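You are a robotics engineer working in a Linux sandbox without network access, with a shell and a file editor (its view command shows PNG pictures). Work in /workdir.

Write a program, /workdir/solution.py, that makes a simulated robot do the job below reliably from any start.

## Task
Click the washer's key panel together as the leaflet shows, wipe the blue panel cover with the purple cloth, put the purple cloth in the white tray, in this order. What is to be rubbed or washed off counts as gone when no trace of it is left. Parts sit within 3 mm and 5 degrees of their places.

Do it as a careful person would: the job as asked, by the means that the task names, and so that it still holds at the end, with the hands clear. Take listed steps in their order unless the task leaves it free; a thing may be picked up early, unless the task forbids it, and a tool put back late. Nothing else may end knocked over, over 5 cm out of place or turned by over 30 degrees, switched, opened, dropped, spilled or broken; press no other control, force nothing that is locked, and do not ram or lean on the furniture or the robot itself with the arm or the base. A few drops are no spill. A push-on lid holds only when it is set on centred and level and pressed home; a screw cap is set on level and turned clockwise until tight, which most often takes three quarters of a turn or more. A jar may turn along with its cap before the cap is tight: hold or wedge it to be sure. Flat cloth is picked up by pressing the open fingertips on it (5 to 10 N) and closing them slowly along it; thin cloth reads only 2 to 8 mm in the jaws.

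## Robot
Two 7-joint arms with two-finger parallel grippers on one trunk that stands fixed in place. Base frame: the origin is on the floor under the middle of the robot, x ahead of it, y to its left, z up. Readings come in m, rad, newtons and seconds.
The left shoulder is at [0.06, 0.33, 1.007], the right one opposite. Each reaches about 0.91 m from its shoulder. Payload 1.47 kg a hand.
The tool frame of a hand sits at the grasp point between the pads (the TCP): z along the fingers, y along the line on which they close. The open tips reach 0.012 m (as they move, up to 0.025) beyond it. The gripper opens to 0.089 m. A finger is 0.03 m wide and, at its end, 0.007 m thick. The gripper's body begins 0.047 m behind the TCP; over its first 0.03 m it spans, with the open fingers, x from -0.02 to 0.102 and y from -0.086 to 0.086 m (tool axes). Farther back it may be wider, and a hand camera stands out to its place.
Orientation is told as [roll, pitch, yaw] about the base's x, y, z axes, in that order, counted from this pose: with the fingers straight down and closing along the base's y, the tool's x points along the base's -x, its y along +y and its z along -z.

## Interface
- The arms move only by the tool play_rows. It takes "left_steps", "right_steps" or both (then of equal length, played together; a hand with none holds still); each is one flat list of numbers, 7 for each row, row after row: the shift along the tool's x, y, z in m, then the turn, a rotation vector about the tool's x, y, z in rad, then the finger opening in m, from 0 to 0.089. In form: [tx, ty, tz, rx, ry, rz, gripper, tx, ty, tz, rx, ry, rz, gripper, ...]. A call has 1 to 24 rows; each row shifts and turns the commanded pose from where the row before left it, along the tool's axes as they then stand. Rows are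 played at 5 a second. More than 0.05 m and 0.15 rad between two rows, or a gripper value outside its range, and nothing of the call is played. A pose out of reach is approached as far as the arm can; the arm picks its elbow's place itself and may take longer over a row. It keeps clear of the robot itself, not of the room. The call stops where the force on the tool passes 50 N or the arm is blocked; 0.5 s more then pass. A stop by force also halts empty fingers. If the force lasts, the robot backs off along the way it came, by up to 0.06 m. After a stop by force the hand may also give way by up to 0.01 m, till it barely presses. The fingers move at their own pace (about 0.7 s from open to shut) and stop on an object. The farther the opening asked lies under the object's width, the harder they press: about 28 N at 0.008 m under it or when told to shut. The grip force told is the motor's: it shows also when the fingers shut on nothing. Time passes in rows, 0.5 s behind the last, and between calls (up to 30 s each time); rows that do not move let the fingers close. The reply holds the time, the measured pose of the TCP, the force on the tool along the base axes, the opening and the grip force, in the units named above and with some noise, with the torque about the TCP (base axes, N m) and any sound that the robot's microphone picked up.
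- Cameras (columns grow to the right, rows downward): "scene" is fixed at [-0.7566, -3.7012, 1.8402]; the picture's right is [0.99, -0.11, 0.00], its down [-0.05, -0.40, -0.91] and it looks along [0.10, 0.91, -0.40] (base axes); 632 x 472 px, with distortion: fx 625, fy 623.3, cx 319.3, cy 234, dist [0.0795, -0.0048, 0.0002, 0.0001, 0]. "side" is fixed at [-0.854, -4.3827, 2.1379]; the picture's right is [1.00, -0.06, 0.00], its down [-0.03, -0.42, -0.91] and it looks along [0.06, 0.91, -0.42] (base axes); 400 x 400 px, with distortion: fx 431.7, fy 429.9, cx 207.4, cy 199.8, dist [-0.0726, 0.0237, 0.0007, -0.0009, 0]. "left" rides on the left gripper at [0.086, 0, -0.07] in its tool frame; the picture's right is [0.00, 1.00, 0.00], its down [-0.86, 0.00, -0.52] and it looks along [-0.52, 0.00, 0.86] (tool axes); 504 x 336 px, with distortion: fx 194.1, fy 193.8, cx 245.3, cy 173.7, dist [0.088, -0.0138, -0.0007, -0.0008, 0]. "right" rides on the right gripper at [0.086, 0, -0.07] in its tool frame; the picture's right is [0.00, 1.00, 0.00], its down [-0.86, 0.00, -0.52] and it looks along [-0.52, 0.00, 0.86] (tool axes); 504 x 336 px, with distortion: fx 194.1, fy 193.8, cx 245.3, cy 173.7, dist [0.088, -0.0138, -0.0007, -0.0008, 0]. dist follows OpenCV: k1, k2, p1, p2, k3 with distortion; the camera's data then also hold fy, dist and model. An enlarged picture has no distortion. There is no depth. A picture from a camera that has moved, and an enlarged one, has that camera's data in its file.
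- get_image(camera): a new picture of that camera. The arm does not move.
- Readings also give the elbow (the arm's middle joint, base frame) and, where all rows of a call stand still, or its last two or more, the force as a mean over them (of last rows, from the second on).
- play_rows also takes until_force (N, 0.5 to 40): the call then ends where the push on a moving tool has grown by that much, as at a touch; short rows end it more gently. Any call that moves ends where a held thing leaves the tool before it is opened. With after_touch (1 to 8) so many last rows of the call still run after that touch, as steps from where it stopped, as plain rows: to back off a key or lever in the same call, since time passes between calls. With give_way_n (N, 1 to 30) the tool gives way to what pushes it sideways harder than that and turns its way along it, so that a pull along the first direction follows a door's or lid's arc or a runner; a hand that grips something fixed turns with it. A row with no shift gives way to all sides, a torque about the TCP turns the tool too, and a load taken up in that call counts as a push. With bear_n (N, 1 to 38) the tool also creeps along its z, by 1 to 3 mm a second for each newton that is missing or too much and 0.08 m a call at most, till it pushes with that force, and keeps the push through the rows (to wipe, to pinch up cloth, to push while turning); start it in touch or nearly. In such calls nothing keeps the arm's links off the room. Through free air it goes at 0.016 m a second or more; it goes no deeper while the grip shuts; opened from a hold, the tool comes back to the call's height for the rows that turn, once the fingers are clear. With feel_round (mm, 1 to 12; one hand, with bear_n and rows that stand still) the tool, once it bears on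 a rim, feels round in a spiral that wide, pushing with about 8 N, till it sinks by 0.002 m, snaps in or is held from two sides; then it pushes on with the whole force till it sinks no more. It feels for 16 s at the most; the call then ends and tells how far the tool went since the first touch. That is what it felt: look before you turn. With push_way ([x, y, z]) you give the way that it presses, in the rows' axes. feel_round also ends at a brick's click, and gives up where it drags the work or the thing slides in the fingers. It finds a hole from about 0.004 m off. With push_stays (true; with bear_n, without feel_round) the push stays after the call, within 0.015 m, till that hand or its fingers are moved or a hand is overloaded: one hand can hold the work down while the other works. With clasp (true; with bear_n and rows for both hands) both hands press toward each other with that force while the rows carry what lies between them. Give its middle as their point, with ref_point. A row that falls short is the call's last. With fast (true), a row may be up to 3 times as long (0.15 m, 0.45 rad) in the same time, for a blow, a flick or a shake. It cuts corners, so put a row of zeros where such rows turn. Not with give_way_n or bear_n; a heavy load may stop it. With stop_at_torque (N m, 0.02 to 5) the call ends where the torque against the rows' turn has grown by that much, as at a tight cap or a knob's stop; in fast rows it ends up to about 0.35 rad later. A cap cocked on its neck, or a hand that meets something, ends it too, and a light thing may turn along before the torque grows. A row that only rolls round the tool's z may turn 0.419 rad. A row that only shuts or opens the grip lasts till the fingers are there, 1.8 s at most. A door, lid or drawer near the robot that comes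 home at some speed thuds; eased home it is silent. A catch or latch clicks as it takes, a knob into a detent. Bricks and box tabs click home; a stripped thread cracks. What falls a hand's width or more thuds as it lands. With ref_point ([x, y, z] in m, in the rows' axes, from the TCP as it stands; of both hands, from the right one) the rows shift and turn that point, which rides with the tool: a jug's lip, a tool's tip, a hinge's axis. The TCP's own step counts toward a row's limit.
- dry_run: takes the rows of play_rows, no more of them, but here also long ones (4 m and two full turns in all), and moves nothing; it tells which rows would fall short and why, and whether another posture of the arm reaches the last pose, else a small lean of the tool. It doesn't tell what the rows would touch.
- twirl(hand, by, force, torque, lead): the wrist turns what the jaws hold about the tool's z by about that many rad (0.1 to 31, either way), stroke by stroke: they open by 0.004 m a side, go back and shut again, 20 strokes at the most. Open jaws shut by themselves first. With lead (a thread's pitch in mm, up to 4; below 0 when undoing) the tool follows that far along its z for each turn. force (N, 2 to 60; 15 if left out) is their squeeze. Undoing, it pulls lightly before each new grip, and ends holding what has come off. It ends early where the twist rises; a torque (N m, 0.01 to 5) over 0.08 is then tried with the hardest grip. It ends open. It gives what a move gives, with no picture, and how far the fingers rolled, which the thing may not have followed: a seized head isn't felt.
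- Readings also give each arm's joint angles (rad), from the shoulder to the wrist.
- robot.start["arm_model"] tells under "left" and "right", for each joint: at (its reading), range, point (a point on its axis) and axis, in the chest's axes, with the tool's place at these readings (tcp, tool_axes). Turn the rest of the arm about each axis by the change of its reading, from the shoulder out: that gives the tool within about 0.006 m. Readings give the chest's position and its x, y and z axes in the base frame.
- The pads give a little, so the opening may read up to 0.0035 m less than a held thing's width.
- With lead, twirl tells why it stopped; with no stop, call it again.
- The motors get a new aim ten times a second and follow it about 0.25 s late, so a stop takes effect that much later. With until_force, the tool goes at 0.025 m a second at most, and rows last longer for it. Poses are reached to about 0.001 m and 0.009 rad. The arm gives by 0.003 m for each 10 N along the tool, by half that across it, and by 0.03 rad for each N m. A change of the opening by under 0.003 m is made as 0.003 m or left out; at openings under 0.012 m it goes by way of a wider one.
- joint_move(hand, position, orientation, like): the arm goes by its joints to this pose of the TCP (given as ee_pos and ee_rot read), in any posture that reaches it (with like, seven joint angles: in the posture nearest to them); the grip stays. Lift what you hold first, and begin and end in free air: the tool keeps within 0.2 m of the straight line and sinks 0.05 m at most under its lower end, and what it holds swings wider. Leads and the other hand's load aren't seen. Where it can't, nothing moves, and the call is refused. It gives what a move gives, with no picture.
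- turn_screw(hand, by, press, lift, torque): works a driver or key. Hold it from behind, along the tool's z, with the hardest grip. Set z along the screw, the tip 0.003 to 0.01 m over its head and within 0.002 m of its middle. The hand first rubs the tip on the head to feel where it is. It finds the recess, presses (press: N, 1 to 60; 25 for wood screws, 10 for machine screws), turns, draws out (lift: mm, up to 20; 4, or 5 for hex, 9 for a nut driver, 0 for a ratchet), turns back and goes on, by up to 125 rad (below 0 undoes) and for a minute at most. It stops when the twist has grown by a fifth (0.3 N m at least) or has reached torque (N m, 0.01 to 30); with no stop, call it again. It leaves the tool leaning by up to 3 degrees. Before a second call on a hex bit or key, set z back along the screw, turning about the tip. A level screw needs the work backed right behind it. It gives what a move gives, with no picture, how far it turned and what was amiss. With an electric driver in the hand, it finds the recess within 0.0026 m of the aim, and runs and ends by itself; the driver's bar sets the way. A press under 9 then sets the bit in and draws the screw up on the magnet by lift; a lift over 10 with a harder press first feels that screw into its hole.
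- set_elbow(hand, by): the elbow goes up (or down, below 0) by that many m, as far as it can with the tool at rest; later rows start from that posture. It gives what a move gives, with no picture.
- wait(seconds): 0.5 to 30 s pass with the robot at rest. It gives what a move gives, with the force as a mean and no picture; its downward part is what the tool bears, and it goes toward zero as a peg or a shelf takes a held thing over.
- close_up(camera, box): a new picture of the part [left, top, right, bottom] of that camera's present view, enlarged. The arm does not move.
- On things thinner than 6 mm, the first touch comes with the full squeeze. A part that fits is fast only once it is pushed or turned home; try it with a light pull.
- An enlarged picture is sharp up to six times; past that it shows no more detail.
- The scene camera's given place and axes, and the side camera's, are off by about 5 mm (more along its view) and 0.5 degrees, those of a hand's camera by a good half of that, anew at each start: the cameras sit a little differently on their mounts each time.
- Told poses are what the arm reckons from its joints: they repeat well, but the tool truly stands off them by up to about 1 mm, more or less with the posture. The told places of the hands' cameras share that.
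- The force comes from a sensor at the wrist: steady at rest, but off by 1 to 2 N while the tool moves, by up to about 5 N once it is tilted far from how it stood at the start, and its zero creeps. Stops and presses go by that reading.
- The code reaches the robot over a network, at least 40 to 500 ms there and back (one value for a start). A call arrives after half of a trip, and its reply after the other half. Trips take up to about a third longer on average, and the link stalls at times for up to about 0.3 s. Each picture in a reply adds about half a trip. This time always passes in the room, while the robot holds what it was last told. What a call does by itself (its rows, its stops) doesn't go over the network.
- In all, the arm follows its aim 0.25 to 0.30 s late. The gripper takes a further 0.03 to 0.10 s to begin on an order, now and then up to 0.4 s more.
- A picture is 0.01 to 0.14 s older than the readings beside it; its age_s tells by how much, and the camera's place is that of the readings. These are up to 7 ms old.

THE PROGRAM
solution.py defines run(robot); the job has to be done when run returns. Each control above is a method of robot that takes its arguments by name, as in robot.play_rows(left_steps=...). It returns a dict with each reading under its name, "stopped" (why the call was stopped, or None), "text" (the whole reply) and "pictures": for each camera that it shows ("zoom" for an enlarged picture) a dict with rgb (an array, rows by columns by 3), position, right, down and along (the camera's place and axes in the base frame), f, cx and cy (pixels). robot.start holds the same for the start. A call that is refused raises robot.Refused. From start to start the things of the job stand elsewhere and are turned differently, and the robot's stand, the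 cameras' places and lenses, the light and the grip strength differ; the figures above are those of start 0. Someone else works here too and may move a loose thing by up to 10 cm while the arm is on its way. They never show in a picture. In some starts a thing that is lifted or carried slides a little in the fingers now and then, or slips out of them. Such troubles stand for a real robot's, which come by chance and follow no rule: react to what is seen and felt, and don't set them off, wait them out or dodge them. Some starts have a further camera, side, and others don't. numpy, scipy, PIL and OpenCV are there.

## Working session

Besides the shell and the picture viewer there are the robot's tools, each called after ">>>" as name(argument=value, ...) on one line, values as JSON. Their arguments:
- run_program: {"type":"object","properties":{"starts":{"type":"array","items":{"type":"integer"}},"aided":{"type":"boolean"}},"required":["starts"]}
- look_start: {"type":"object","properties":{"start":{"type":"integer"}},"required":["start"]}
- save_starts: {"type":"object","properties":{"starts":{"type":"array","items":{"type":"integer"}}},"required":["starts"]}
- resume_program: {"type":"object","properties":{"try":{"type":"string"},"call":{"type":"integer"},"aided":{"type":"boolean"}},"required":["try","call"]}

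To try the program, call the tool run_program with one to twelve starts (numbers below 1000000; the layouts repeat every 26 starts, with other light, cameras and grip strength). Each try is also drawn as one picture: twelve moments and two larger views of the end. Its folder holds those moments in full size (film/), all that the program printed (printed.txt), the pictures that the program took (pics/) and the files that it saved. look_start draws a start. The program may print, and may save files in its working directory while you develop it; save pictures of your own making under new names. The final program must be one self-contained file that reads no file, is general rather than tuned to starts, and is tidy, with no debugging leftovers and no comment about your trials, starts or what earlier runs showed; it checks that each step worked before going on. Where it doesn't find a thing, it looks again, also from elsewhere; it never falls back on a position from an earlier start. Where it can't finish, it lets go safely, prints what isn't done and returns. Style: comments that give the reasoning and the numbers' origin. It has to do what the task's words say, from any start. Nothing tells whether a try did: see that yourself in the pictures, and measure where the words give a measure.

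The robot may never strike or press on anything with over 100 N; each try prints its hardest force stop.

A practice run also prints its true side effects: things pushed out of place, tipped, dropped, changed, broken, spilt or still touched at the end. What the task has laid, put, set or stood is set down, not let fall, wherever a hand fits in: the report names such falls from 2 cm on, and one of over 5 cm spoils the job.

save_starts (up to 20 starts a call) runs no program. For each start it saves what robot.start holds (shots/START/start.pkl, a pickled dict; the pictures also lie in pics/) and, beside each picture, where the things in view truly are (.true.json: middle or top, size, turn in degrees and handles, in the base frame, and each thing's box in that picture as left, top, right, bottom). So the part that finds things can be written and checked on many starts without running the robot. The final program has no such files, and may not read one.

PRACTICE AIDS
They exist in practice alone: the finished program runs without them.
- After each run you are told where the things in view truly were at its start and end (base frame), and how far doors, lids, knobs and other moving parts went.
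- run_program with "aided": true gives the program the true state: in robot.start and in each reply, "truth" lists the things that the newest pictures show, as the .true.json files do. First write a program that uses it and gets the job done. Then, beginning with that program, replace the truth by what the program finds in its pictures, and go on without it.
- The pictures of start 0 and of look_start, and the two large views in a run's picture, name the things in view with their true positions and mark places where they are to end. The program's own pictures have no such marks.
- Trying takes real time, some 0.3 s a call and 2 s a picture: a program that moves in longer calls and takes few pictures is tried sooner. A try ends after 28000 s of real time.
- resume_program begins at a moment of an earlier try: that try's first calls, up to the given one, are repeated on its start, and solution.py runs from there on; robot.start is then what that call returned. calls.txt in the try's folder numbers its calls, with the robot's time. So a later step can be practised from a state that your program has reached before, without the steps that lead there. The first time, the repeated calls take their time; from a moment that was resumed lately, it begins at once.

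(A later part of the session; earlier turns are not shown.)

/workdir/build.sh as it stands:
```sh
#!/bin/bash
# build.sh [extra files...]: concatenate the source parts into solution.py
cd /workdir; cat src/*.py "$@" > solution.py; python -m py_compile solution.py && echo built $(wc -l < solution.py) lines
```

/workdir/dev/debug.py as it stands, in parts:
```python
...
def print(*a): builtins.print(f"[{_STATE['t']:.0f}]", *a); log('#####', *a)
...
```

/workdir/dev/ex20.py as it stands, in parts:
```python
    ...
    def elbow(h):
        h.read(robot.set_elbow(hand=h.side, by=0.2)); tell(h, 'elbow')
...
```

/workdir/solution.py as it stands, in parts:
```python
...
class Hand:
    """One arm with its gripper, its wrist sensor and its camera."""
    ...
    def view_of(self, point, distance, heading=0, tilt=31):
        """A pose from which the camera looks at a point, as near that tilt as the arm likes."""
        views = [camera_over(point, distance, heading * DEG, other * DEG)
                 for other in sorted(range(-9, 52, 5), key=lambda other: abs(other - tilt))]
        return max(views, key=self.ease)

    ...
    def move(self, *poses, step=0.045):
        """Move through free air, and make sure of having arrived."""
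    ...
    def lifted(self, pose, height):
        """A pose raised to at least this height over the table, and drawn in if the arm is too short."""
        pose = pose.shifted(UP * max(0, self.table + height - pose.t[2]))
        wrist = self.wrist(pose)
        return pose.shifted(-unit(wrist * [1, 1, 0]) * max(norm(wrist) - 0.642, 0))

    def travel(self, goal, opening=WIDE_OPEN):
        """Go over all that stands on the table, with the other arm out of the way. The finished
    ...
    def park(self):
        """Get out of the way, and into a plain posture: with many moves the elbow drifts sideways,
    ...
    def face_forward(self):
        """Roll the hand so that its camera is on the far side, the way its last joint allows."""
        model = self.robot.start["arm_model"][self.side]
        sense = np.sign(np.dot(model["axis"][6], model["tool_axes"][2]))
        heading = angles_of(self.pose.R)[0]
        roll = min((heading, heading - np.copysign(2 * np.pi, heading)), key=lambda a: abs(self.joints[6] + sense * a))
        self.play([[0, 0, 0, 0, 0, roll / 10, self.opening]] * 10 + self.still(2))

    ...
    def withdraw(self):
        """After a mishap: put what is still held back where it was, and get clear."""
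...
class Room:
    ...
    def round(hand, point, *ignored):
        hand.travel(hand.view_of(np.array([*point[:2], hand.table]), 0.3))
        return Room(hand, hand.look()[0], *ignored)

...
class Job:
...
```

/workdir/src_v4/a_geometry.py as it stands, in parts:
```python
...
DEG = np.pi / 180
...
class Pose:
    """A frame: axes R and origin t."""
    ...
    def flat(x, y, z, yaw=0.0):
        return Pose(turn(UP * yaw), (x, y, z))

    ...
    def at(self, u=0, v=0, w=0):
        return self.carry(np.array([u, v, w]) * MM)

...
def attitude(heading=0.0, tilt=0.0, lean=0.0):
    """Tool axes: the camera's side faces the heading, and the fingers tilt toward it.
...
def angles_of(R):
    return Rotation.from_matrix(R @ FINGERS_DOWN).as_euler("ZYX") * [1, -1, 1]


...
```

```bash
cd /workdir; cat > dev/elb.py <<'E'
import glob,re,collections,numpy as np
rows=collections.defaultdict(list)
for f in sorted(glob.glob('runs/0[4-6]*/log.txt')):
    for l in open(f):
        m=re.match(r'\s*(\d+)\s+[\d.]+ L (\S+) n=.* e=([\d.-]+)',l)
        if m: rows[m[2]].append((float(m[3]),f.split('/')[1],int(m[1])))
for k,v in sorted(rows.items(), key=lambda kv:-max(kv[1])[0])[:22]:
    e=np.array([a for a,_,_ in v]); print(f'{k:38s} n={len(v):5d} med {np.median(e):.2f} p95 {np.percentile(e,95):.2f} >.45: {(e>.45).sum():3d}', sorted(v)[::-1][:3])
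E
python3 dev/elb.py; grep -l "was blocked" runs/*/printed.txt runs/*/log.txt 2>/dev/null | sed 's/runs.//;s/\/.*//' | uniq | tr '\n' ' '
```

```text
jaws<release                           n=  181 med 0.31 p95 0.35 >.45:   3 [(0.49, '043_start70', 66), (0.48, '043_start70', 243), (0.48, '043_start70', 161)]
turn_over<hand_over_display            n=    6 med 0.47 p95 0.49 >.45:   6 [(0.49, '043_start70', 242), (0.49, '043_start70', 65), (0.48, '043_start70', 160)]
travel<find                            n= 1770 med 0.30 p95 0.36 >.45:   2 [(0.48, '053_start95', 321), (0.47, '053_start90', 634), (0.44, '053_start89', 352)]
park<travel                            n=  179 med 0.26 p95 0.39 >.45:   6 [(0.48, '053_start95', 324), (0.48, '043_start70', 245), (0.48, '043_start70', 163)]
rise<turn_over                         n=    3 med 0.48 p95 0.48 >.45:   3 [(0.48, '043_start70', 244), (0.48, '043_start70', 162), (0.48, '043_start70', 67)]
travel<calibrate                       n=  221 med 0.23 p95 0.37 >.45:   1 [(0.47, '053_start88', 6), (0.42, '053_start92', 6), (0.41, '062_start104', 6)]
touch<turn_over                        n=    3 med 0.47 p95 0.47 >.45:   3 [(0.47, '043_start70', 240), (0.47, '043_start70', 158), (0.47, '043_start70', 63)]
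jaws<turn_over                         n=    3 med 0.47 p95 0.47 >.45:   3 [(0.47, '043_start70', 241), (0.47, '043_start70', 159), (0.47, '043_start70', 64)]
take<pick_up                           n=  430 med 0.28 p95 0.36 >.45:   0 [(0.42, '053_start94', 204), (0.42, '053_start94', 202), (0.41, '053_start89', 318)]
touch<take                             n=  225 med 0.27 p95 0.36 >.45:   0 [(0.42, '053_start94', 203), (0.41, '053_start89', 317), (0.4, '053_start97', 191)]
jaws<take                              n=  245 med 0.28 p95 0.36 >.45:   0 [(0.42, '053_start94', 205), (0.41, '053_start89', 320), (0.41, '053_start89', 319)]
face_forward<prepare                   n=   44 med 0.36 p95 0.40 >.45:   0 [(0.41, '049_start81', 1), (0.4, '062_start108', 1), (0.4, '042_start68', 1)]
withdraw<insist                        n=  128 med 0.26 p95 0.36 >.45:   0 [(0.41, '053_start89', 321), (0.4, '053_start89', 279), (0.39, '053_start89', 237)]
travel<move_display                    n=   47 med 0.28 p95 0.34 >.45:   0 [(0.41, '053_start90', 220), (0.37, '053_start96', 335), (0.35, '053_start93', 328)]
travel<smudges                         n=   41 med 0.36 p95 0.37 >.45:   0 [(0.4, '053_start96', 846), (0.39, '042_start68', 570), (0.37, '053_start97', 532)]
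travel<find_cloth                      n=   86 med 0.34 p95 0.37 >.45:   0 [(0.39, '053_start96', 858), (0.39, '042_start68', 586), (0.37, '049_start80', 469)]
pinch<take_cloth                       n=  184 med 0.36 p95 0.37 >.45:   0 [(0.38, '053_start94', 455), (0.38, '053_start94', 454), (0.38, '053_start93', 777)]
touch<pinch                            n=   46 med 0.36 p95 0.37 >.45:   0 [(0.38, '053_start94', 453), (0.38, '053_start93', 776), (0.37, '062_start98', 403)]
stow_cloth<insist                      n=   43 med 0.35 p95 0.36 >.45:   0 [(0.38, '042_start68', 582), (0.37, '053_start96', 854), (0.36, '053_start94', 482)]
touch<stow_cloth                       n=   40 med 0.35 p95 0.36 >.45:   0 [(0.38, '042_start68', 583), (0.37, '053_start96', 855), (0.36, '049_start80', 466)]
rise<stow_cloth                        n=   40 med 0.35 p95 0.36 >.45:   0 [(0.38, '042_start68', 585), (0.37, '053_start96', 857), (0.36, '042_start74', 474)]
travel<measure_header                  n=  138 med 0.34 p95 0.36 >.45:   0 [(0.38, '042_start72', 284), (0.38, '042_start72', 259), (0.38, '042_start66', 381)]
026_start30 043_start70 053_start88 064_start127 026_start30 043_start70 053_start88 
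```

```bash
cd /workdir; for d in runs/062_* runs/053_start88 runs/053_start92; do echo $d; grep -E " L " $d/log.txt | sed -n 1,3p | cut -c1-230 | sed -E 's/ d=.*q=/ q=/'; done; sed -n 1,12p src/e_find.py; cat dev/lg.sh; grep -n "set_elbow" -r src dev | head
```

```text
runs/062_start100
   1    3.1 L face_forward<prepare n=12 p=[ 427.6  178.3 1016. ] a=[0.2 0.1 0.2] q=[ 0.8 -0.3 -0.3  2.2 -0.1  1.2  0.5] e=0.37
   4   10.8 L travel<survey n=8 p=[582.9  80.  955.9] a=[ 0.2 30.9 -0.1] q=[ 0.7  0.1 -0.2  2.1 -0.5  0.5  0.9] e=0.28
   6   17.4 L travel<calibrate n=21 p=[579.2  12.7 849.3] a=[-80.2  31.   -0.1] q=[ 0.1  0.5  0.4  1.9  0.6  0.5 -1.4] e=0.29
runs/062_start101
   1    3.2 L face_forward<prepare n=12 p=[ 488.8  350.7 1033. ] a=[ 0.  -0.2 -0.1] q=[ 1.7  0.6 -2.   2.   0.5  1.4 -0.5] e=0.19
   5   14.3 L travel<survey n=10 p=[581.8  79.4 955.1] a=[-0.1 30.9  0.4] q=[ 0.5  0.1 -0.1  2.1 -0.5  0.5  0.9] e=0.29
   7   21.1 L travel<calibrate n=21 p=[545.1  94.8 844.6] a=[-80.2  31.   -0.1] q=[-0.1  0.3  0.5  2.2  0.7  0.5 -1.7] e=0.32
runs/062_start102
   1    3.1 L face_forward<prepare n=12 p=[433.3 310.8 999.1] a=[ 0.  -0.2 -0. ] q=[ 0.6 -0.4 -0.5  2.3 -0.2  1.2  0.2] e=0.39
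   4   10.9 L travel<survey n=10 p=[582.9  80.  956.3] a=[ 0.1 30.7  0.2] q=[ 0.7  0.1 -0.2  2.1 -0.5  0.5  0.9] e=0.28
   6   17.3 L travel<calibrate n=21 p=[583.4  77.8 848.6] a=[-80.1  31.1   0. ] q=[ 0.   0.4  0.3  2.   0.7  0.6 -1.6] e=0.31
runs/062_start103
   1    3.1 L face_forward<prepare n=12 p=[ 377.9  266.5 1093.3] a=[ 0.  -0.1  0. ] q=[ 0.2 -0.5  0.   2.2  0.   1.5  0.2] e=0.34
   4   11.8 L travel<survey n=10 p=[583.4  80.2 955.5] a=[ 0.1 31.  -0.1] q=[ 0.2  0.1  0.3  2.1 -0.6  0.5  1. ] e=0.30
   6   18.4 L travel<calibrate n=21 p=[543.9  88.7 848.3] a=[-80.   30.9   0.1] q=[-0.5  0.4  0.9  2.2  0.3  0.4 -1.4] e=0.37
runs/062_start104
   1    3.0 L face_forward<prepare n=12 p=[ 393.6  243.2 1076.6] a=[ 0.1 -0.1 -0.1] q=[ 0.  -0.5  0.2  2.2  0.1  1.4  0.2] e=0.32
   4   10.1 L travel<survey n=10 p=[583.1  80.  955.8] a=[ 0.1 30.8 -0.2] q=[ 0.   0.1  0.5  2.1 -0.6  0.5  1. ] e=0.30
   6   16.1 L travel<calibrate n=21 p=[560.8  70.8 852.7] a=[-80.1  31.   -0.1] q=[-0.6  0.6  1.1  2.1 -0.1  0.4 -1.1] e=0.41
runs/062_start105
   1    3.1 L face_forward<prepare n=12 p=[464.3 229.8 996.5] a=[ 0.1 -0.1 -0.1] q=[ 0.3 -0.2 -0.1  2.2 -0.   1.2  0.3] e=0.34
   4   10.7 L travel<survey n=8 p=[582.5  79.5 955.4] a=[-0.1 31.  -0. ] q=[ 0.4  0.1  0.1  2.1 -0.6  0.5  0.9] e=0.29
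   6   16.8 L travel<calibrate n=21 p=[567.5  27.9 847. ] a=[-79.8  31.   -0.1] q=[-0.2  0.5  0.7  2.   0.3  0.4 -1.3] e=0.33
runs/062_start106
   1    3.0 L face_forward<prepare n=12 p=[444.9 239.3 997.2] a=[ 0.  -0.1 -0.1] q=[ 0.8 -0.3 -0.5  2.2 -0.2  1.2  0.4] e=0.38
   4   10.1 L travel<survey n=8 p=[582.8  80.1 955.5] a=[ 0.  31.  -0.1] q=[ 0.8  0.1 -0.3  2.1 -0.5  0.5  0.9] e=0.28
   6   16.2 L travel<calibrate n=21 p=[558.1  -4.5 846.6] a=[-79.9  30.9   0.2] q=[ 0.2  0.4  0.3  2.   0.7  0.5 -1.5] e=0.28
runs/062_start107
   1    3.1 L face_forward<prepare n=12 p=[ 421.3  259.9 1007.7] a=[-0.1 -0.1 -0.1] q=[ 0.4 -0.4 -0.2  2.3 -0.1  1.2  0.3] e=0.36
   4   10.7 L travel<survey n=9 p=[582.7  80.2 955.7] a=[ 0.1 30.9 -0.2] q=[ 0.5  0.1  0.   2.1 -0.5  0.5  0.9] e=0.29
   6   17.4 L travel<calibrate n=21 p=[576.4  31.1 851.9] a=[-80.3  31.    0.3] q=[-0.1  0.5  0.6  2.   0.4  0.5 -1.4] e=0.32
runs/062_start108
   1    3.0 L face_forward<prepare n=12 p=[ 406.3  222.3 1081.9] a=[ 0.1 -0.1  0.1] q=[ 0.8 -0.4 -0.4  2.1 -0.1  1.4  0.4] e=0.40
   4   10.7 L travel<survey n=9 p=[583.   80.1 954.8] a=[-0.1 31.  -0.1] q=[ 0.7  0.1 -0.3  2.1 -0.5  0.5  0.9] e=0.28
   6   16.9 L travel<calibrate n=21 p=[586.   12.  855.5] a=[-80.   30.8   0.2] q=[ 0.1  0.5  0.4  1.9  0.6  0.5 -1.4] e=0.29
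runs/062_start109
   1    3.2 L face_forward<prepare n=12 p=[ 471.   251.3 1014.1] a=[ 0. -0.  0.] q=[ 0.9 -0.3 -0.7  2.1 -0.2  1.2  0.3] e=0.38
   4   11.6 L travel<survey n=8 p=[582.9  80.1 955.3] a=[ 0.2 30.8  0.1] q=[ 1.   0.1 -0.5  2.1 -0.4  0.5  0.8] e=0.28
   6   18.6 L travel<calibrate n=21 p=[574.6  89.1 847. ] a=[-80.1  30.9   0.2] q=[ 0.3  0.4  0.1  2.   0.8  0.6 -1.7] e=0.29
runs/062_start98
   1    3.0 L face_forward<prepare n=12 p=[ 352.   171.9 1096.6] a=[ 0.  -0.2 -0. ] q=[ 0.4 -0.5  0.1  2.1  0.   1.5  0.5] e=0.36
   4   10.8 L travel<survey n=10 p=[583.4  79.7 955.2] a=[-0.2 30.9  0.2] q=[ 0.3  0.1  0.2  2.1 -0.6  0.5  0.9] e=0.30
   6   16.9 L travel<calibrate n=21 p=[551.1  90.5 848. ] a=[-80.   31.    0.1] q=[-0.4  0.4  0.8  2.2  0.5  0.5 -1.5] e=0.35
runs/062_start99
   1    3.0 L face_forward<prepare n=12 p=[ 393.4  244.5 1050.7] a=[ 0.1 -0.2 -0.2] q=[ 0.  -0.5  0.2  2.2  0.1  1.4  0.2] e=0.32
   4   10.2 L travel<survey n=9 p=[582.7  79.8 955. ] a=[ 0.2 30.8 -0.1] q=[ 0.   0.1  0.5  2.1 -0.6  0.5  1. ] e=0.30
   6   16.4 L travel<calibrate n=21 p=[553.5  19.9 848.4] a=[-80.2  30.9   0. ] q=[-0.5  0.7  1.   2.1 -0.2  0.4 -0.9] e=0.39
runs/053_start88
   1    3.0 L face_forward<prepare n=12 p=[ 466.6  358.3 1050.8] a=[ 0.  -0.  -0.1] q=[-0.5 -0.3  0.4  2.1  0.1  1.3 -0.2] e=0.30
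   4   11.2 L travel<survey n=11 p=[583.5  80.8 955.3] a=[-0.2 30.9  0.2] q=[-0.3  0.2  0.8  2.1 -0.7  0.6  1. ] e=0.32
   6   15.2 L travel<calibrate n=13 p=[569.3  95.3 860.6] a=[-70.4  31.2   0.9] q=[-0.9  0.8  1.2  2.2 -0.7  0.4 -0.5] e=0.47 the left forearm leant on something, up to 28 N stops so far: 1 st
runs/053_start92
   1    3.0 L face_forward<prepare n=12 p=[ 385.1  256.8 1064.9] a=[ 0.2 -0.1 -0.2] q=[-0.  -0.5  0.2  2.2  0.1  1.4  0.1] e=0.32
   4   11.5 L travel<survey n=10 p=[582.7  80.5 955.4] a=[ 0.3 31.  -0.2] q=[-0.   0.1  0.5  2.1 -0.7  0.5  1. ] e=0.31
   6   16.8 L travel<calibrate n=14 p=[579.   48.6 849.6] a=[-79.9  30.8   0.2] q=[-0.6  0.8  1.1  2.  -0.4  0.5 -0.8] e=0.42


# ---------------------------------------------------------------------------- finding the parts

# How far a pose may be off (mm along u, v, w; degrees about them).
LEVEL = (10, 10, 2, 0.2, 0.2, 3)
ANYHOW = (10, 10, 10, 4, 4, 4)
# Points of the table that a hand looks at from 0.32 m, one after the other, till it finds a
# thing. Each picture takes in about 0.75 m by 0.4 m; y counts outward on that hand's side.
SURVEYS = {"left": ((0.62, 0.08), (0.72, 0.26), (0.62, -0.1), (0.76, 0.05), (0.56, 0.28)),
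           "right": ((0.63, 0.23), (0.66, 0.0), (0.75, 0.2), (0.6, 0.42), (0.56, -0.12))}

#!/bin/bash
# lg.sh RUN FROM TO [width]: the log between two robot times, fits of searches left out
awk -v a=$2 -v b=$3 '$2>=a && $2<=b' /workdir/runs/$1*/log.txt | grep -v "refine<search" | awk '/find_in_hand/{n++; if(n>3) next} !/find_in_hand/{n=0} {print}' | sed 's/  */ /g; s/\[ /[/g; s/ q=\[[^]]*\]//; s/ (right hand)//; s/ (left hand)//' | cut -c1-${4:-210}
dev/ex20.py:5:        h.read(robot.set_elbow(hand=h.side, by=0.2)); tell(h, 'elbow')
```

```bash
cd /workdir; cat src/f_job.py
```

```text
# ------------------------------------------------------------------------------------ the job

TRIES = 15   # for each step

# Heights of the undersides when home: w of the shell, of the board, of the shell, of the cover.
BOARD_SEAT, DISPLAY_SEAT, COVER_SEAT, CAP_SEAT = 8.5, 2, 13.5, 3


def lower_into_seat(hand, grip, shapes, hover, entered, reaches=(5, 3, 1.5, 0.8)):
    """Line the held part up at the hover pose and lower it till it is `entered` mm under it.

    The fits have about 0.6 mm of play. A part that stops short stands on a rim or a pin: it is
    rubbed round till it drops in, and else lifted and lined up anew.
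    """
    part = hand.part
    ends = np.array([(-0.5, 0, 0), (0.5, 0, 0)]) * part.size[0] * MM

    def sunk():
        return -hover.place_of(hand.holding().t)[2]

    for _ in range(3):
        for looks in range(4):
            find_in_hand(hand, shapes, grip, hand.look_at(part, hand.holding()), reaches)
            off = hand.holding().carry(ends) - hover.carry(ends)
            if looks == 3 or norm(off[:, :2], axis=1).max() < 0.7 * MM and abs(off[:, 2]).max() < 1.5 * MM:
                break
            if norm(turn_of(hand.tool_for(hover).R.T @ (hover.R @ grip.R))) > 8 * DEG:
                raise Trouble(f"the {part.name} has turned in the fingers")
            hand.nudge(hand.tool_for(hover))
        hand.touch((entered + 8) * MM)
        if sunk() < entered:
            hand.wiggle(2 * MM, 0.5 * DEG)
            hand.touch((entered + 8 - sunk()) * MM)
        if sunk() >= entered:
            return hand.release(grip.release)
        hand.rise(sunk() * MM, 0.004)
    raise Trouble(f"the {part.name} does not go into its seat")


def carry(hand, *goals):
    """Lift the held part straight to the height of the first goal, and take it through them."""
    tools = [hand.tool_for(goal) for goal in goals]
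    hand.move(hand.aim.shifted(UP * max(tools[0].t[2] - hand.aim.t[2], 0.012)), *tools, step=0.02)


class Room:
    """How much bare table there is round a point, from one picture."""

    def __init__(self, hand, shot, *ignored):
        self.plan = Plan(shot, hand.table + 0.01)   # half the height of what stands about
        self.clear = self.plan.room(*ignored)

    @staticmethod
    def round(hand, point, *ignored):
        hand.travel(hand.view_of(np.array([*point[:2], hand.table]), 0.3))
        return Room(hand, hand.look()[0], *ignored)

    def at(self, points, enough):
        """Up to 1 if all points are `enough` away from anything; below 0, the share that are blocked."""
        clear = self.clear[self.plan.cells(points)]
        return min(clear.min() / enough, 1) - (clear == 0).mean()

    def under(self, pose, half_length, half_width):
        u, v = np.meshgrid(np.linspace(-1, 1, 15) * half_length, np.linspace(-1, 1, 9) * half_width)
        return self.at(pose.carry(np.column_stack([u.ravel(), v.ravel(), 0 * u.ravel()]) * MM), 0.012)

    def for_fingers(self, tool, opening):
        """Only what of the fingers comes lower than a cap's top counts."""
        points = tool.carry(np.array([(x, side * (opening / 2 + y), tip_reach(opening) - z)
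                                      for x in np.linspace(-0.015, 0.015, 7) for y in (0.002, 0.007)
                                      for z in (0, 0.01, 0.02) for side in (1, -1)]))
        low = points[:, 2] < self.plan.points[0, 0, 2] + 0.012
        return self.at(points[low], 0.004) if low.any() else 1


def alongside(hand, part):
    """An attitude for pushing a part sideways, also from behind: the closed fingers are thin across it."""
    return max((way.R @ attitude(0, tilt * DEG) for way in both_ways(part) for tilt in (30, 15, 45)),
               key=lambda R: hand.ease(Pose(R, part.t + (0.035, 0, 0.07))))


def slide_clear(hand, part, pose):
    """Slide a long part 30 mm: off what it leans on, else toward the side with more room."""
    room = Room.round(hand, pose.t)
    level = pose.levelled()

    def merit(side):
        beside = level.moved(v=side * (part.size[1] / 2 + 25))
        downhill = -side * pose.R[2, 1] if pose.slant > 8 * DEG else 0
        return downhill, round(room.under(beside, part.size[0] / 2, 15), 1), -beside.t[0]

    side = max((1, -1), key=merit)
    top = pose.at(*part.top)
    edge = top - side * part.width / 2 * pose.R[:, 1]
    if edge[2] > hand.table + 0.041:   # over the shell's rim: it leans too steeply to be drawn off
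        hand.shove(edge, alongside(hand, level), side * 0.03 * level.R[:, 1])
    elif part is COVER and pose.slant > 8 * DEG:   # on that slope the tips slip: a corner goes into a hole
        hand.drag(pose.at(KEYS[0], 0, 10), alongside(hand, pose), 0, side * 0.03 * pose.R[:, 1])
    else:
        hand.drag(top, attitude(0, 30 * DEG), 0, side * 0.03 * pose.R[:, 1])
    hand.rise(0.02)


def lay_on_back(hand, display):
    """Push over a display that stands on its edge in the open, from the side with the digits."""
    near = -np.sign(display.R[0, 1])
    hand.travel(hand.view_of(display.at(0, near * 110), 0.17))
    shot = hand.look_at(DISPLAY_ON_EDGE, display)[1]
    face = display.moved(0, near * 6, 14).turned([np.pi / 2, 0, 0])
    points = face.carry(grid(np.arange(-50, 51), np.arange(-14, 15), 0) * MM)
    side = near if orange(shot.colours(points)).sum() > 100 else -near   # as in on_digits
    hand.shove(display.at(0, side * 6, 28), alongside(hand, display.levelled()), -side * 0.012 * display.R[:, 1])
    hand.rise(0.02)


def turn_over(hand, display):
    """Turn an upturned display end over end where it lies. Held by its far end, it is stood on
    the other one by tilting the hand, a little past upright; then, lightly held, it swivels as
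    the hand sinks back."""
    lane = max(both_ways(display), key=lambda way: -hand.outward * way.R[1, 0])   # away from the shoulder

    def tool(u, w, tilt):   # by the point about which it swivels, 6 mm from the fingertips
        R = lane.R @ attitude(0, tilt * DEG)
        return Pose(R, lane.at(u, 0, w) - R[:, 2] * (tip_reach(DISPLAY.width) - 0.006))

    hand.travel(hand.lifted(TURNING_GRIP.tool(lane), 0.09), TURNING_GRIP.opening)
    hand.take(lane, TURNING_GRIP)
    hand.move(tool(40, 103, -15), tool(35, 103, 84), step=0.02)
    if not hand.touch(0.025, 2):
        raise Trouble("the display's end does not meet the table")
    hand.jaws(DISPLAY.width - 2 * MM)   # about 7 N
    # Its end is 90 mm from the grip; 5 mm less keep it pressed on the table. The hand rights
    # itself on the way, which keeps the forearm up.
    hand.play(hand.rows(*(tool(49 - 85 * np.sin(a * DEG), 85 * np.cos(a * DEG) + a / 12, min(84, 112 - a))
                          for a in range(10, 86, 15)), step=0.008, rest=0))
    hand.release(TURNING_GRIP.opening)
    hand.rise(0.02)


def rests_in(pose, seat, proud, angle):
    """Whether a part is in its seat, at most so many mm too high and degrees askew."""
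    u, v, w = seat.place_of(pose.t)
    return np.hypot(u, v) < 2.5 and -3 < w < proud and pose.near(seat, 1, angle * DEG)


class Job:
    def __init__(self, robot):
        self.robot = robot
        self.left, self.right = Hand(robot, "left"), Hand(robot, "right")
        self.left.other, self.right.other = self.right, self.left
        self.shell = self.board = self.display = self.cover = self.tray = None   # as last seen
        self.missed = None   # where the fingers have just failed to take a part
        self.mishaps = 0     # in the present step

    def insist(self, step, *args):
        """Do a step. Each one begins by looking, so after a mishap it can simply start over."""
        for self.mishaps in range(TRIES):
            try:
                return step(*args)
            except (Trouble, self.robot.Refused, np.linalg.LinAlgError, QhullError) as trouble:
                print(f"  {trouble}")
                for hand in (self.left, self.right):
                    hand.withdraw()
        raise Trouble(f"{TRIES} tries have failed")

    def prepare(self):
        for hand in (self.left, self.right):
            hand.face_forward()
        for hand in (self.left, self.right):
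            self.cover = self.insist(calibrate, hand, self.cover)

    def just_missed(self, pose):
        return bool(self.missed) and pose.near(self.missed, 0.016, 60 * DEG)

    def pick_up(self, hand, lying, grip, blocked=False):
        """Take a long part. If the fingers cannot get round it where it lies, slide it clear."""
        pose = max((lying, lying.levelled()), key=lambda way: min(hand.spare_reach(grip.tool(way)), 0))
        tool = grip.tool(pose)
        if grip.part.top and (blocked or hand.spare_reach(tool) < -3 * MM or self.just_missed(tool)):
            self.missed = None
            slide_clear(hand, grip.part, lying)
            raise Trouble(f"the {grip.part.name} had to be slid clear first")
        self.missed = tool
        hand.take(pose, grip)
        self.missed = None

    def measure_shell(self):
        """The shell has a millimetre of play in its jig, so it is measured anew for each part."""
        hand, stance = self.left, from_above(self.left, SHELL, 0.18)
        if not self.shell:
            self.shell = find(hand, SHELL, stance).levelled()
            return
        hand.travel(stance(self.shell))
        fit = Fit(SHELL.shapes, self.shell, hand.look_at(SHELL, self.shell), LEVEL, (3, 1.5, 0.8))
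        if fit.sure:   # else a part lies on it
            self.shell = fit.pose.levelled()

    # ---- the board

    def fit_board(self):
        hand = self.left
        self.measure_shell()
        seat = self.shell.moved(w=BOARD_SEAT)
        board = find(hand, BOARD, BOARD_GRIP.stance)
        if not rests_in(board, seat, 2.5, 1.5):
            self.pick_up(hand, board, BOARD_GRIP)
            hover = self.shell.moved(w=28)   # 4 mm over the rim
            carry(hand, hover.moved(w=5), hover)
            lower_into_seat(hand, BOARD_GRIP, BOARD_BUT_RELAY, hover, 15)   # on the pins it has sunk 7
            board = find(hand, BOARD, BOARD_GRIP.stance, seat)
            if not rests_in(board, seat, 2.5, 1.5):
                raise Trouble("the board does not lie down on its pins")
        self.board = board.levelled()

    # ---- the display

    def by_header(self, display):
        """Whether it lies on the header's half of the jig, where only the left hand can work."""
        u, v, _ = self.shell.place_of(display.t)
        return u < 0 and abs(v) < 50

    def left_reach(self, display):
        return min(map(self.left.spare_reach, (DISPLAY_GRIP.stance(display), DISPLAY_GRIP.tool(display.levelled()))))

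    def look_for_display(self):
        """It lies on the right at first. After a fall it may be anywhere, and any side up."""
        for part, hand in product((DISPLAY, DISPLAY_UPSIDE_DOWN, DISPLAY_ON_EDGE), (self.right, self.left)):
            try:
                self.display = find(hand, part, from_above(hand, part, 0.17), self.display)
                return part
            except Trouble as trouble:
                print(f"  {trouble}")
        raise Trouble("neither hand finds the display")

    def way_to_display(self, hand, part, room):
        """The pose to take it in, the grip, and whether something is in the fingers' way even so.

        Far out, the hand has to tilt and point away from the shoulder. It may then come down
        askew, with the jaws wider: closing, they turn the light display straight. If a cap
        stands right beside it, it is taken off its middle.
        """
        ways = []
        for heading, tilt, (skew, u) in product((180, 0), (0, 10, 20, 32, 45), (
                (0, 0), (0, -32), (0, 32), (-15, 0), (15, 0), (-30, 0), (30, 0), (-42, 0), (42, 0))):
            pose = self.display.turned(UP * skew * DEG)
            grip = Grip(part, heading, tilt, (u - 6 * np.cos(heading * DEG), 0, part.size[2] - 10),
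                        part.size[1] + 17 + abs(skew))
            tool = grip.tool(pose)
            merit = (min(hand.spare_reach(tool), 0.008), min(room.for_fingers(tool, grip.opening), 0.5),
                     -abs(skew) - abs(tilt - 8) / 2 - abs(u) / 4)
            ways.append((merit, pose, grip))
        (_, finger_room, _), pose, grip = max(ways, key=lambda way: way[0])
        return pose, grip, finger_room < 0

    def move_display(self, hand, pose, grip, blocked=False):
        """Carry the display to a bare spot, as near as may be to where it is wanted next."""
        room = Room.round(hand, self.shell.at(100, -140), grip.part, self.display)

        def merit(spot):
            free = room.under(spot, 55, 32)
            # One that is not face up is the right hand's work: the left elbow would meet the wall.
            reach = (self.left_reach(spot) if grip.part is DISPLAY else
                     self.right.spare_reach(TURNING_GRIP.tool(Pose.flat(*spot.t, 90 * DEG))))
            return (min(hand.spare_reach(grip.tool(spot)), 0.012), min(free, 0),
                    100 * min(reach, 0.015) + free - 2 * norm(spot.t - self.shell.t) - abs(spot.yaw - self.shell.yaw))

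        spot = max((Pose.flat(x, y, hand.table, self.shell.yaw + swing * DEG) for x in np.arange(0.55, 0.73, 0.01)
                    for y in np.arange(-0.3, 0.2, 0.02) for swing in (0, -12, 12, 25, 180)), key=merit)
        hand.travel(hand.lifted(grip.tool(pose), 0.09), grip.opening)
        self.pick_up(hand, pose, grip, blocked)
        # Toward the robot first, then along the shell: just over the caps, or over the shell if need be.
        height = 30 if self.shell.place_of(pose.t)[0] > 250 else 45
        corner = Pose.flat(min(spot.t[0], self.shell.at(v=-90)[0]), pose.t[1], hand.table, pose.yaw)
        carry(hand, corner.moved(w=height), spot.moved(w=30), spot.moved(w=10))
        hand.set_down(grip.release)
        self.display = spot

    def hand_over_display(self):
        """Only the left hand reaches the header: lay the display where that hand can take it."""
        part = DISPLAY
        for _ in range(6):   # from far out, or after a fall, it takes several moves
            if part is DISPLAY:   # else the left hand has just set it down, still the wrong way up
                part = self.look_for_display()
            hand = self.left if self.display.t[1] > 0.05 else self.right
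            room = Room.round(hand, self.display.t, part, self.display)
            free = room.for_fingers(DISPLAY_GRIP.tool(self.display), DISPLAY_GRIP.opening) > 0
            if part is DISPLAY and (self.by_header(self.display) or free and self.left_reach(self.display) > 0):
                return
            self.move_display(hand, *self.way_to_display(hand, part, room))
            if part is DISPLAY and self.left_reach(self.display) > 0:
                return
            if part is not DISPLAY and hand is self.right:
                (lay_on_back if part is DISPLAY_ON_EDGE else turn_over)(hand, self.display)
                part = DISPLAY
        raise Trouble("the display does not come to lie within the left hand's reach")
< truncated lines 298-338 >
...display.t) * [1, 1, 0]
            hand.drag(self.display.at(*DISPLAY.top), seat.R @ attitude(90 * DEG, 30 * DEG), 0.05,
                      way + 2 * MM * unit(way), wrap(seat.yaw - self.display.yaw))
            hand.wiggle(2 * MM, DEG)
            hand.rise(0.02)
            raise Trouble("the display lay beside its header and had to be slid on")
        if not rests_in(self.see_display(), seat, 3, 4):
            raise Trouble("the display is not seen on its header")

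    # ---- the cover

    def fit_cover(self):
        hand = self.left
        self.measure_shell()
        seat = self.shell.moved(w=COVER_SEAT)
        self.cover = find(hand, COVER, COVER_GRIP.stance, self.cover)
        if not rests_in(self.cover, seat, 5, 1.5):
            # Side by side their middles are 53 mm apart; the far finger needs 15 mm more.
            beside = 48 < abs(self.shell.place_of(self.cover.at(*COVER_GRIP.point))[1]) < 68
            self.pick_up(hand, self.cover, COVER_GRIP, blocked=beside)
            hover = self.shell.moved(w=29)   # the display stands about level with the rim, at 24
            carry(hand, hover.moved(w=5), hover)
            self.cover = seat
            lower_into_seat(hand, COVER_GRIP, COVER.shapes, hover, 10)
        top, R = seat.at(*COVER.top), seat.R @ COVER_GRIP.R
        if not hand.press_home(top, R, (8, 15, 19, 23, 27, 31)):   # takes up to 24 N
            raise Trouble("the cover does not snap on")
        self.cover = find(hand, COVER, COVER_GRIP.stance, seat)
        if not rests_in(self.cover, seat, 2.5, 1):
            raise Trouble("the cover does not sit on the shell")

    # ---- the caps

    def measure_cover(self, shots, hole):
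        """Fit the cover by its outline and the holes that are still empty."""
        shapes = COVER.shapes[:1] + COVER.shapes[1 + hole:]
        fit = Fit(shapes, self.cover, shots, (3, 3, 1, 0.2, 0.2, 0.3), (4, 2, 1.2, 0.8))
        if fit.share < 0.5:
            raise Trouble("the cover is not seen on the shell")
        self.cover = fit.pose.levelled()

    def caps_in_holes(self, hole):
        """For each hole, whether a cap of the right colour stands in it; and the wide picture.
        Round a cap's top the colour scores 0.8 or more, in an empty hole 0.2 or less."""
        hand = self.right
        hand.travel(hand.view_of(self.cover.at(90, 0, 14), 0.2))
        shots = hand.look_at(COVER, self.cover)
        self.measure_cover(shots, hole)
        rings = [self.cover.carry(circle(u, 0, 15, CAP_SEAT + 19))[None] for u in KEYS]
        return [part.colour(shots[1].colours(ring)).mean() > 0.6 for part, ring in zip(CAPS, rings)], shots[0]

    def cap_leads(self, hole, overview):
        """Places where a loose cap may be. After a mishap it may have fallen on or near the panel."""
        hand, part, top = self.right, CAPS[hole], self.cover.at(w=14)[2]
        if self.mishaps:
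            for lead in sight(part, overview, top, 8):
                u, v, _ = self.cover.place_of(lead.t)
                if -10 < u < 190 and abs(v) < 30 and all(np.hypot(u - key, v) > 13 for key in KEYS[:hole]):
                    yield lead
        for shot in chain([overview] if self.mishaps else [], survey(hand)):
            for lead in sight(part, shot, hand.table, 10):
                ray = lead.at(w=part.face) - shot.pose.t
                u, v, _ = self.cover.place_of(shot.pose.t + ray * (top + 0.008 - shot.pose.t[2]) / ray[2])
                if (abs(u) > 190 or abs(v) > 28) and lead.t[0] < 0.9:   # not the panel, nor the leaflet
                    yield lead

    def move_cap(self, cap, room):
        """One move toward a cap that stands upright in the open.

        A cap that lies is first laid across the robot's view. There the hand, facing left, can
        tilt from -18 to 60 degrees without the wrist flipping, and so rolls it by nearly a quarter
        turn; let go, it settles the rest of the way. One that is upside down is rolled twice.
        """
        hand, middle, dome = self.right, cap.at(w=10), cap.R[:, 2]
        lying = abs(dome[2]) < 0.7
        axis = np.arctan2(dome[1], dome[0]) / DEG if lying else 0
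        ways = []
        for swing in range(0, 360, 90 if lying else 30):
            heading = wrap((axis + swing) * DEG) / DEG
            last = 0 if lying and swing % 180 else 90   # taken by its ends, it is laid down facing ahead
            tilts = [(15, 15), (35, 35)]
            if last == 90 and abs(heading - 90) < 35 and abs(self.cover.place_of(middle)[1]) > 125:
                tilts += [(-18, 60), (60, -18)]
            for first, second in tilts:
                # The lowest edge goes to the table, and the pads reach 4 mm past the cap's middle.
                grip = Grip(CAP, 0, first, ((4 - 10 * np.cos(first * DEG)) / np.sin(first * DEG), 0, 0), 32)
                pose = Pose.flat(*middle - 0.01 * UP, heading * DEG)
                roll = np.array([0, first - second, 0]) * DEG
                gain = (turn(roll) @ pose.R.T @ dome - dome)[2]
                merit = (min(hand.spare_reach(grip.tool(pose)), 0), min(room.for_fingers(grip.tool(pose), 0.032), 0.4),
                         round(gain, 1), min(hand.wrist_bend(grip.tool(pose)), 0.25), last, -abs(heading - 45))
                ways.append((merit, pose, grip, last, roll))
        ways.sort(key=lambda way: way[0], reverse=True)
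        _, pose, grip, last, roll = ways[1 if self.just_missed(cap) else 0]
        room = Room.round(hand, self.cover.at(70, -170))
        spot = max((Pose.flat(*self.cover.at(u, v)[:2], hand.table, last * DEG)
                    for v in (-165, -180, -150, -195) for u in (70, 50, 90, 30, 110, 10)),
                   key=lambda spot: room.under(spot, 30, 30)).turned(roll, CAP_MIDDLE)
        hand.travel(hand.lifted(grip.tool(pose), 0.09), grip.opening)
        self.missed = cap
        hand.take(pose, grip)
        self.missed = None
        high = spot.shifted(0.055 * UP)   # over the panel
        carry(hand, high, spot.shifted(0.01 * UP))
        hand.set_down(grip.opening)
        return Pose.flat(*spot.at(w=10)[:2], hand.table)

    def take_cap(self, hole, overview):
        hand, part = self.right, CAPS[hole]
        for lead in self.cap_leads(hole, overview):
            for _ in range(5):
                found = measure_cap(hand, part, lead)
                if not found:
                    break
                cap, shot = found
                room = Room(hand, shot, CAP, cap.moved(w=10))

                def merit(way):
                    tool = CAP_GRIP.tool(way)
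                    return (min(hand.spare_reach(tool), 0), room.for_fingers(tool, CAP_GRIP.opening),
                            min(hand.wrist_bend(tool), 0.25), -abs(way.yaw))

                way = max((Pose.flat(*cap.t, heading * DEG) for heading in range(-105, 91, 15)), key=merit)
                if cap.slant < 10 * DEG and min(merit(way)[:2]) >= 0 and not self.just_missed(cap):
                    self.missed = cap
                    hand.take(way, CAP_GRIP)
                    self.missed = None
                    return
                print(f"  the {part.name} has to be set upright in the open first")
                lead = self.move_cap(cap, room)
        raise Trouble(f"no loose {part.name} is to be found")

    def insert_cap(self, hole):
        hand, u = self.right, KEYS[hole]
        # Straight in from the front, 8 mm over the cover, so it passes no fitted cap.
        carry(hand, Pose.flat(*self.cover.at(u, -85, 22)), Pose.flat(*self.cover.at(u, 0, 23)))
        shots = hand.look_at(CAP, hand.holding(), self.cover.carry(rectangle(u + 15, 0, 140, 70, 14)))
        self.measure_cover(shots[::2], hole)
        find_in_hand(hand, CAP.shapes, CAP_GRIP, shots[1:2], (2, 1.2, 0.6))
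        hover = Pose.flat(*self.cover.at(u, 0, 17))
        hand.move(hand.tool_for(hover), step=0.006)

        def sunk():
            return hover.t[2] - hand.holding().t[2]

        # The fingertips are 1 mm over the cover after 10.5 mm; on the hole's rim it stops after 3.
        if hand.touch(10.5 * MM, step=0.0015) and sunk() < 6 * MM:
            hand.wiggle(2.5 * MM)
            hand.touch(10.5 * MM - sunk(), step=0.0015)
        if sunk() < 6 * MM:
            raise Trouble("the cap does not go into its hole")
        hand.release(CAP_GRIP.release)
        hand.rise(0.022, 0.006)

    def fit_cap(self, hole):
        filled, overview = self.caps_in_holes(hole)
        if not filled[hole]:
            self.take_cap(hole, overview)
            self.insert_cap(hole)
        top = self.cover.at(KEYS[hole], 0, CAP_SEAT + 19)
        if not self.right.press_home(top, CAP_GRIP.R, (5, 9, 13, 17, 21, 25)):   # takes 8 to 12 N
            raise Trouble(f"the {CAPS[hole].name} does not snap")

    def check_caps(self):
        if not all(self.caps_in_holes(len(KEYS))[0]):
            raise Trouble("not all caps are seen in their holes")

    # ---- the cloth

    def find_tray(self):
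        """Look from well in front of it, so that the hanging cloth hides none of it."""
        hand = self.left
        tray = find(hand, TRAY, lambda pose: hand.view_of(pose.t - (0.16, 0.04, 0), 0.3, 0, 41), self.tray)
        self.tray = Pose.flat(*tray.at(w=TRAY.face)[:2], hand.table, wrap(2 * tray.yaw) / 2)

    def in_tray(self, points):
        """How far (mm) points lie within the tray's outline."""
        return (np.array(TRAY.size[:2]) / 2 - np.abs(self.tray.place_of(points)[:, :2])).min(1)

    def take_cloth(self):
        """Pinch the cloth up near its middle, with both fingertips well on it and on one level:
        after a fall it may lie across the panel, or across the tray's wall (18 mm with its slope)."""
        hand = self.left
        self.find_tray()
        plan, depth = find_cloth(hand)
        middle = plan.points[depth > 0].mean(0)

        def merit(way):
            place, tilt = way
            tips = place.carry(grid((-15, 15), (-35, 0, 35), 0).reshape(-1, 3) * MM)
            u, v, _ = self.cover.place_of(tips).T
            on_cover, off_jig = (abs(v) < 26) & (abs(u + 97) < 90), (abs(v) > 55) | (abs(u) > 220)
            inside, on_cloth = self.in_tray(tips), np.minimum(depth[plan.cells(tips)], 0.025)
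            return (min(hand.spare_reach(fingers_at(place.t, attitude(place.yaw, tilt), 0)), 0.01),
                    (on_cover.all() or off_jig.all()) and (inside.min() > 18 or inside.max() < -6),
                    not self.just_missed(place),
                    on_cloth.min() + on_cloth.mean() - 0.4 * norm(place.t - middle) - 0.01 * tilt)

        place, tilt = max(((Pose.flat(*middle + (x, y, 0), heading * DEG), tilt * DEG)
                           for x in np.arange(-4, 5) * 0.015 for y in np.arange(-4, 5) * 0.015
                           for heading in range(-90, 76, 15) for tilt in (0, 15, 30, 45)), key=merit)
        hand.travel(fingers_at(place.t + 0.05 * UP, attitude(place.yaw, tilt), 0.06), 0.06)
        self.missed = place
        hand.pinch()
        self.missed = None

    def smudges(self):
        """Look at the window past the hanging cloth, and tell where (u, v) it is not clean."""
        hand = self.left
        body = Shape("blue", rectangle(0, 0, 381, 57, 0), rectangle(0, 0, 381, 57, 14))
        for u, v in ((HEADER, -120), (HEADER, -150), (HEADER - 90, 0)):
            hand.travel(hand.view_of(self.cover.at(u, v, 14), 0.21, self.cover.yaw / DEG, 26))
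            shots = hand.look(self.cover.carry(rectangle(HEADER, 0, 190, 70, 14)))
            fit = Fit([body], self.cover, shots, (2, 2, 1, 0.2, 0.2, 0.3), (3, 1.5, 0.8))
            found = smudges_on(fit.pose, shots[1])
            if found is not None:
                return found
        raise Trouble("the cover's window is hidden")

    def wipe(self):
        """Rub along the window's end of the cover. The cloth cleans a band of over 30 mm in two
        or three strokes; three lanes of four strokes leave a good margin for faint traces."""
        hand = self.left
        if not hand.part:
            self.take_cloth()
        R = attitude(self.cover.yaw + 25 * DEG, 25 * DEG)   # along the cover as nearly as the arm reaches

        def over(u, v, w):
            return fingers_at(self.cover.at(u, v, w), R, hand.gap)

        for newtons in (6, 8, 10, 10):
            hand.move(over(HEADER, 0, 110), over(HEADER, 0, 40), step=0.02)
            zero = hand.force
            if not hand.touch(0.03):
                raise Trouble("the cloth does not meet the cover")
            hand.play(hand.still(2))
            for v in (0, 0, 13, 13, -11, -11):
                hand.bear(newtons, np.r_[hand.force[:2], zero[2]])   # anew, as the cloth flattens
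                stroke = [Pose(R, [*over(u, v, 0).t[:2], hand.aim.t[2]]) for u in (-170, -40, HEADER)]
                hand.play(hand.rows(*stroke, step=0.015))
            hand.rise(0.1, 0.02)
            if not len(self.smudges()):
                return
        return "something light still shows on it after four rounds"

    def stow_cloth(self):
        """Let the cloth's ends touch down in the tray, and lay the rest over toward the middle."""
        hand = self.left
        if not hand.part:
            self.take_cloth()
        self.find_tray()
        ways = [[fingers_at(self.tray.at(u, v + aside, w), attitude(0, tilt * DEG), hand.gap)
                 for v, w in ((28, 135), (28, 90), (-22, 35), (-22, 4))]
                for aside in (0, -12) for u in (-5, -25, -45) for tilt in (30, 40, 50)]
        way = max(ways, key=lambda way: min(0.005, *map(hand.spare_reach, way)))
        hand.move(*way[:3], step=0.015)
        if not hand.touch(0.04, 2):
            raise Trouble("the cloth does not meet the tray's floor")
        hand.release(0.045)
        hand.rise(0.08)
        plan, depth = find_cloth(hand, self.tray.t)
        fit = Fit(TRAY.shapes, self.tray, [plan.shot], LEVEL)
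        self.tray = fit.pose
        if not fit.sure or self.in_tray(plan.points[depth > 0]).min() < 0:
            raise Trouble("the cloth is not all in the tray")
        hand.park()


def run(robot):
    job = Job(robot)
    steps = [("the board on its pins", job.fit_board), ("the display on its header", job.fit_display),
             ("the cover on the shell", job.fit_cover)]
    steps += [(f"the {cap.name} in hole {hole + 1}", job.fit_cap, hole) for hole, cap in enumerate(CAPS)]
    steps += [("the check of the caps", job.check_caps), ("the cover wiped", job.wipe),
              ("the cloth in the tray", job.stow_cloth)]
    try:
        job.prepare()
        while steps:
            flaw = job.insist(*steps[0][1:])   # one that need not hold up the steps after it
            name = steps.pop(0)[0]
            print(f"Not done: {name}; {flaw}" if flaw else f"Done: {name}")
    except (Trouble, robot.Refused) as trouble:
        print(f"Giving up: {trouble}. Not done: {', '.join(step[0] for step in steps)}.")
```

```bash
cd /workdir; cp solution.py solution_v4_final.py; cat > dev/e60.py <<'E'

_send0 = Hand.send
TRACE = []
def _split(self, rows, **o):
    if self.side != 'left' or o: return _send0(self, rows, **o)
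    for i in range(0, len(rows), 3):
        _send0(self, rows[i:i+3]); TRACE.append((round(self.elbow[1], 2), round(self.joints[5], 2)))
        if self.stopped: break
Hand.send = _split
def run(robot):
    np.set_printoptions(suppress=True, precision=2, linewidth=200)
    job = Job(robot); h = job.left
    for hand in (job.left, job.right): hand.face_forward()
    print('start q', h.joints)
    first = True
    for variant in ('as is', 'park', 'park+detour', 'park+order'):
        for cx, cy in ((0.554, 0.114),) if variant == 'as is' else ((0.554, 0.114), (0.54, 0.14), (0.55, 0.0)):
            cover = Pose.flat(cx, cy, 0.74, 0.0)
            cover = Pose.flat(cx, cy, 0.74, YAW)
            try:
                if variant != 'as is': h.park()
                h.travel(h.view_of(np.array([0.62, 0.08, 0.74]), 0.32))
                print(variant, (cx, cy), 'survey q', h.joints)
                order = ((-80, 31), (-40, 1), (0, 21)) if 'order' not in variant else ((0, 21), (-40, 1), (-80, 31))
                for heading, tilt in order:
                    view = h.view_of(cover.at(60, 0, 14), 0.2, heading, tilt)
                    TRACE.clear()
                    if 'detour' in variant and heading == -80:
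                        h.move(*[h.lifted(Pose(attitude(angles_of(e.R)[0], 8*DEG), e.t), 0.09) for e in (h.aim, h.lifted(view, 0.09))])
                    h.travel(view)
                    print('   ', heading, tilt, 'elbow', [a for a, b in TRACE], 'min j6', min(b for a, b in TRACE), 'q', h.joints)
            except Trouble as t:
                print('   TROUBLE', t, TRACE); h.withdraw()
YAW = 0.0
E
grep -n "def flat" -A6 src/a_geometry.py; grep -n "def at\b" -A5 src/a_geometry.py; grep -n "def yaw" -A5 src/a_geometry.py; grep -m2 MOUNT runs/062_start104/log.txt
```

```text
56:    def flat(x, y, z, yaw=0.0):
57-        return Pose(turn(UP * yaw), (x, y, z))
58-
59-    def __matmul__(self, other):
60-        return Pose(self.R @ other.R, self.t + self.R @ other.t)
61-
62-    def inverse(self):
68:    def at(self, u=0, v=0, w=0):
69-        return self.carry(np.array([u, v, w]) * MM)
70-
71-    def moved(self, u=0, v=0, w=0):
72-        return Pose(self.R, self.at(u, v, w))
73-
93:    def yaw(self):
94-        return np.arctan2(self.R[1, 0], self.R[0, 0])
95-
96-    @property
97-    def slant(self):
98-        return np.arccos(np.clip(self.R[2, 2], -1, 1))
  20   29.0 MOUNT [ 2.4 -0.2  2.1] [-0.   0.  -0.4] cover [561.3  91.3 740.5] [ -0.5   0.  -84.3] miss 0.69 5
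  39   53.4 MOUNT [-0.2 -0.8  1.6] [-0.3  0.   0.3] cover [563.5  91.7 740.4] [ -0.2  -0.1 -84.9] miss 1.07 5
```

```bash
cd /workdir; sed -i 's/^YAW = 0.0/YAW = -np.pi \/ 2/' dev/e60.py; ./build.sh dev/e60.py
```

```text
built 1902 lines
```

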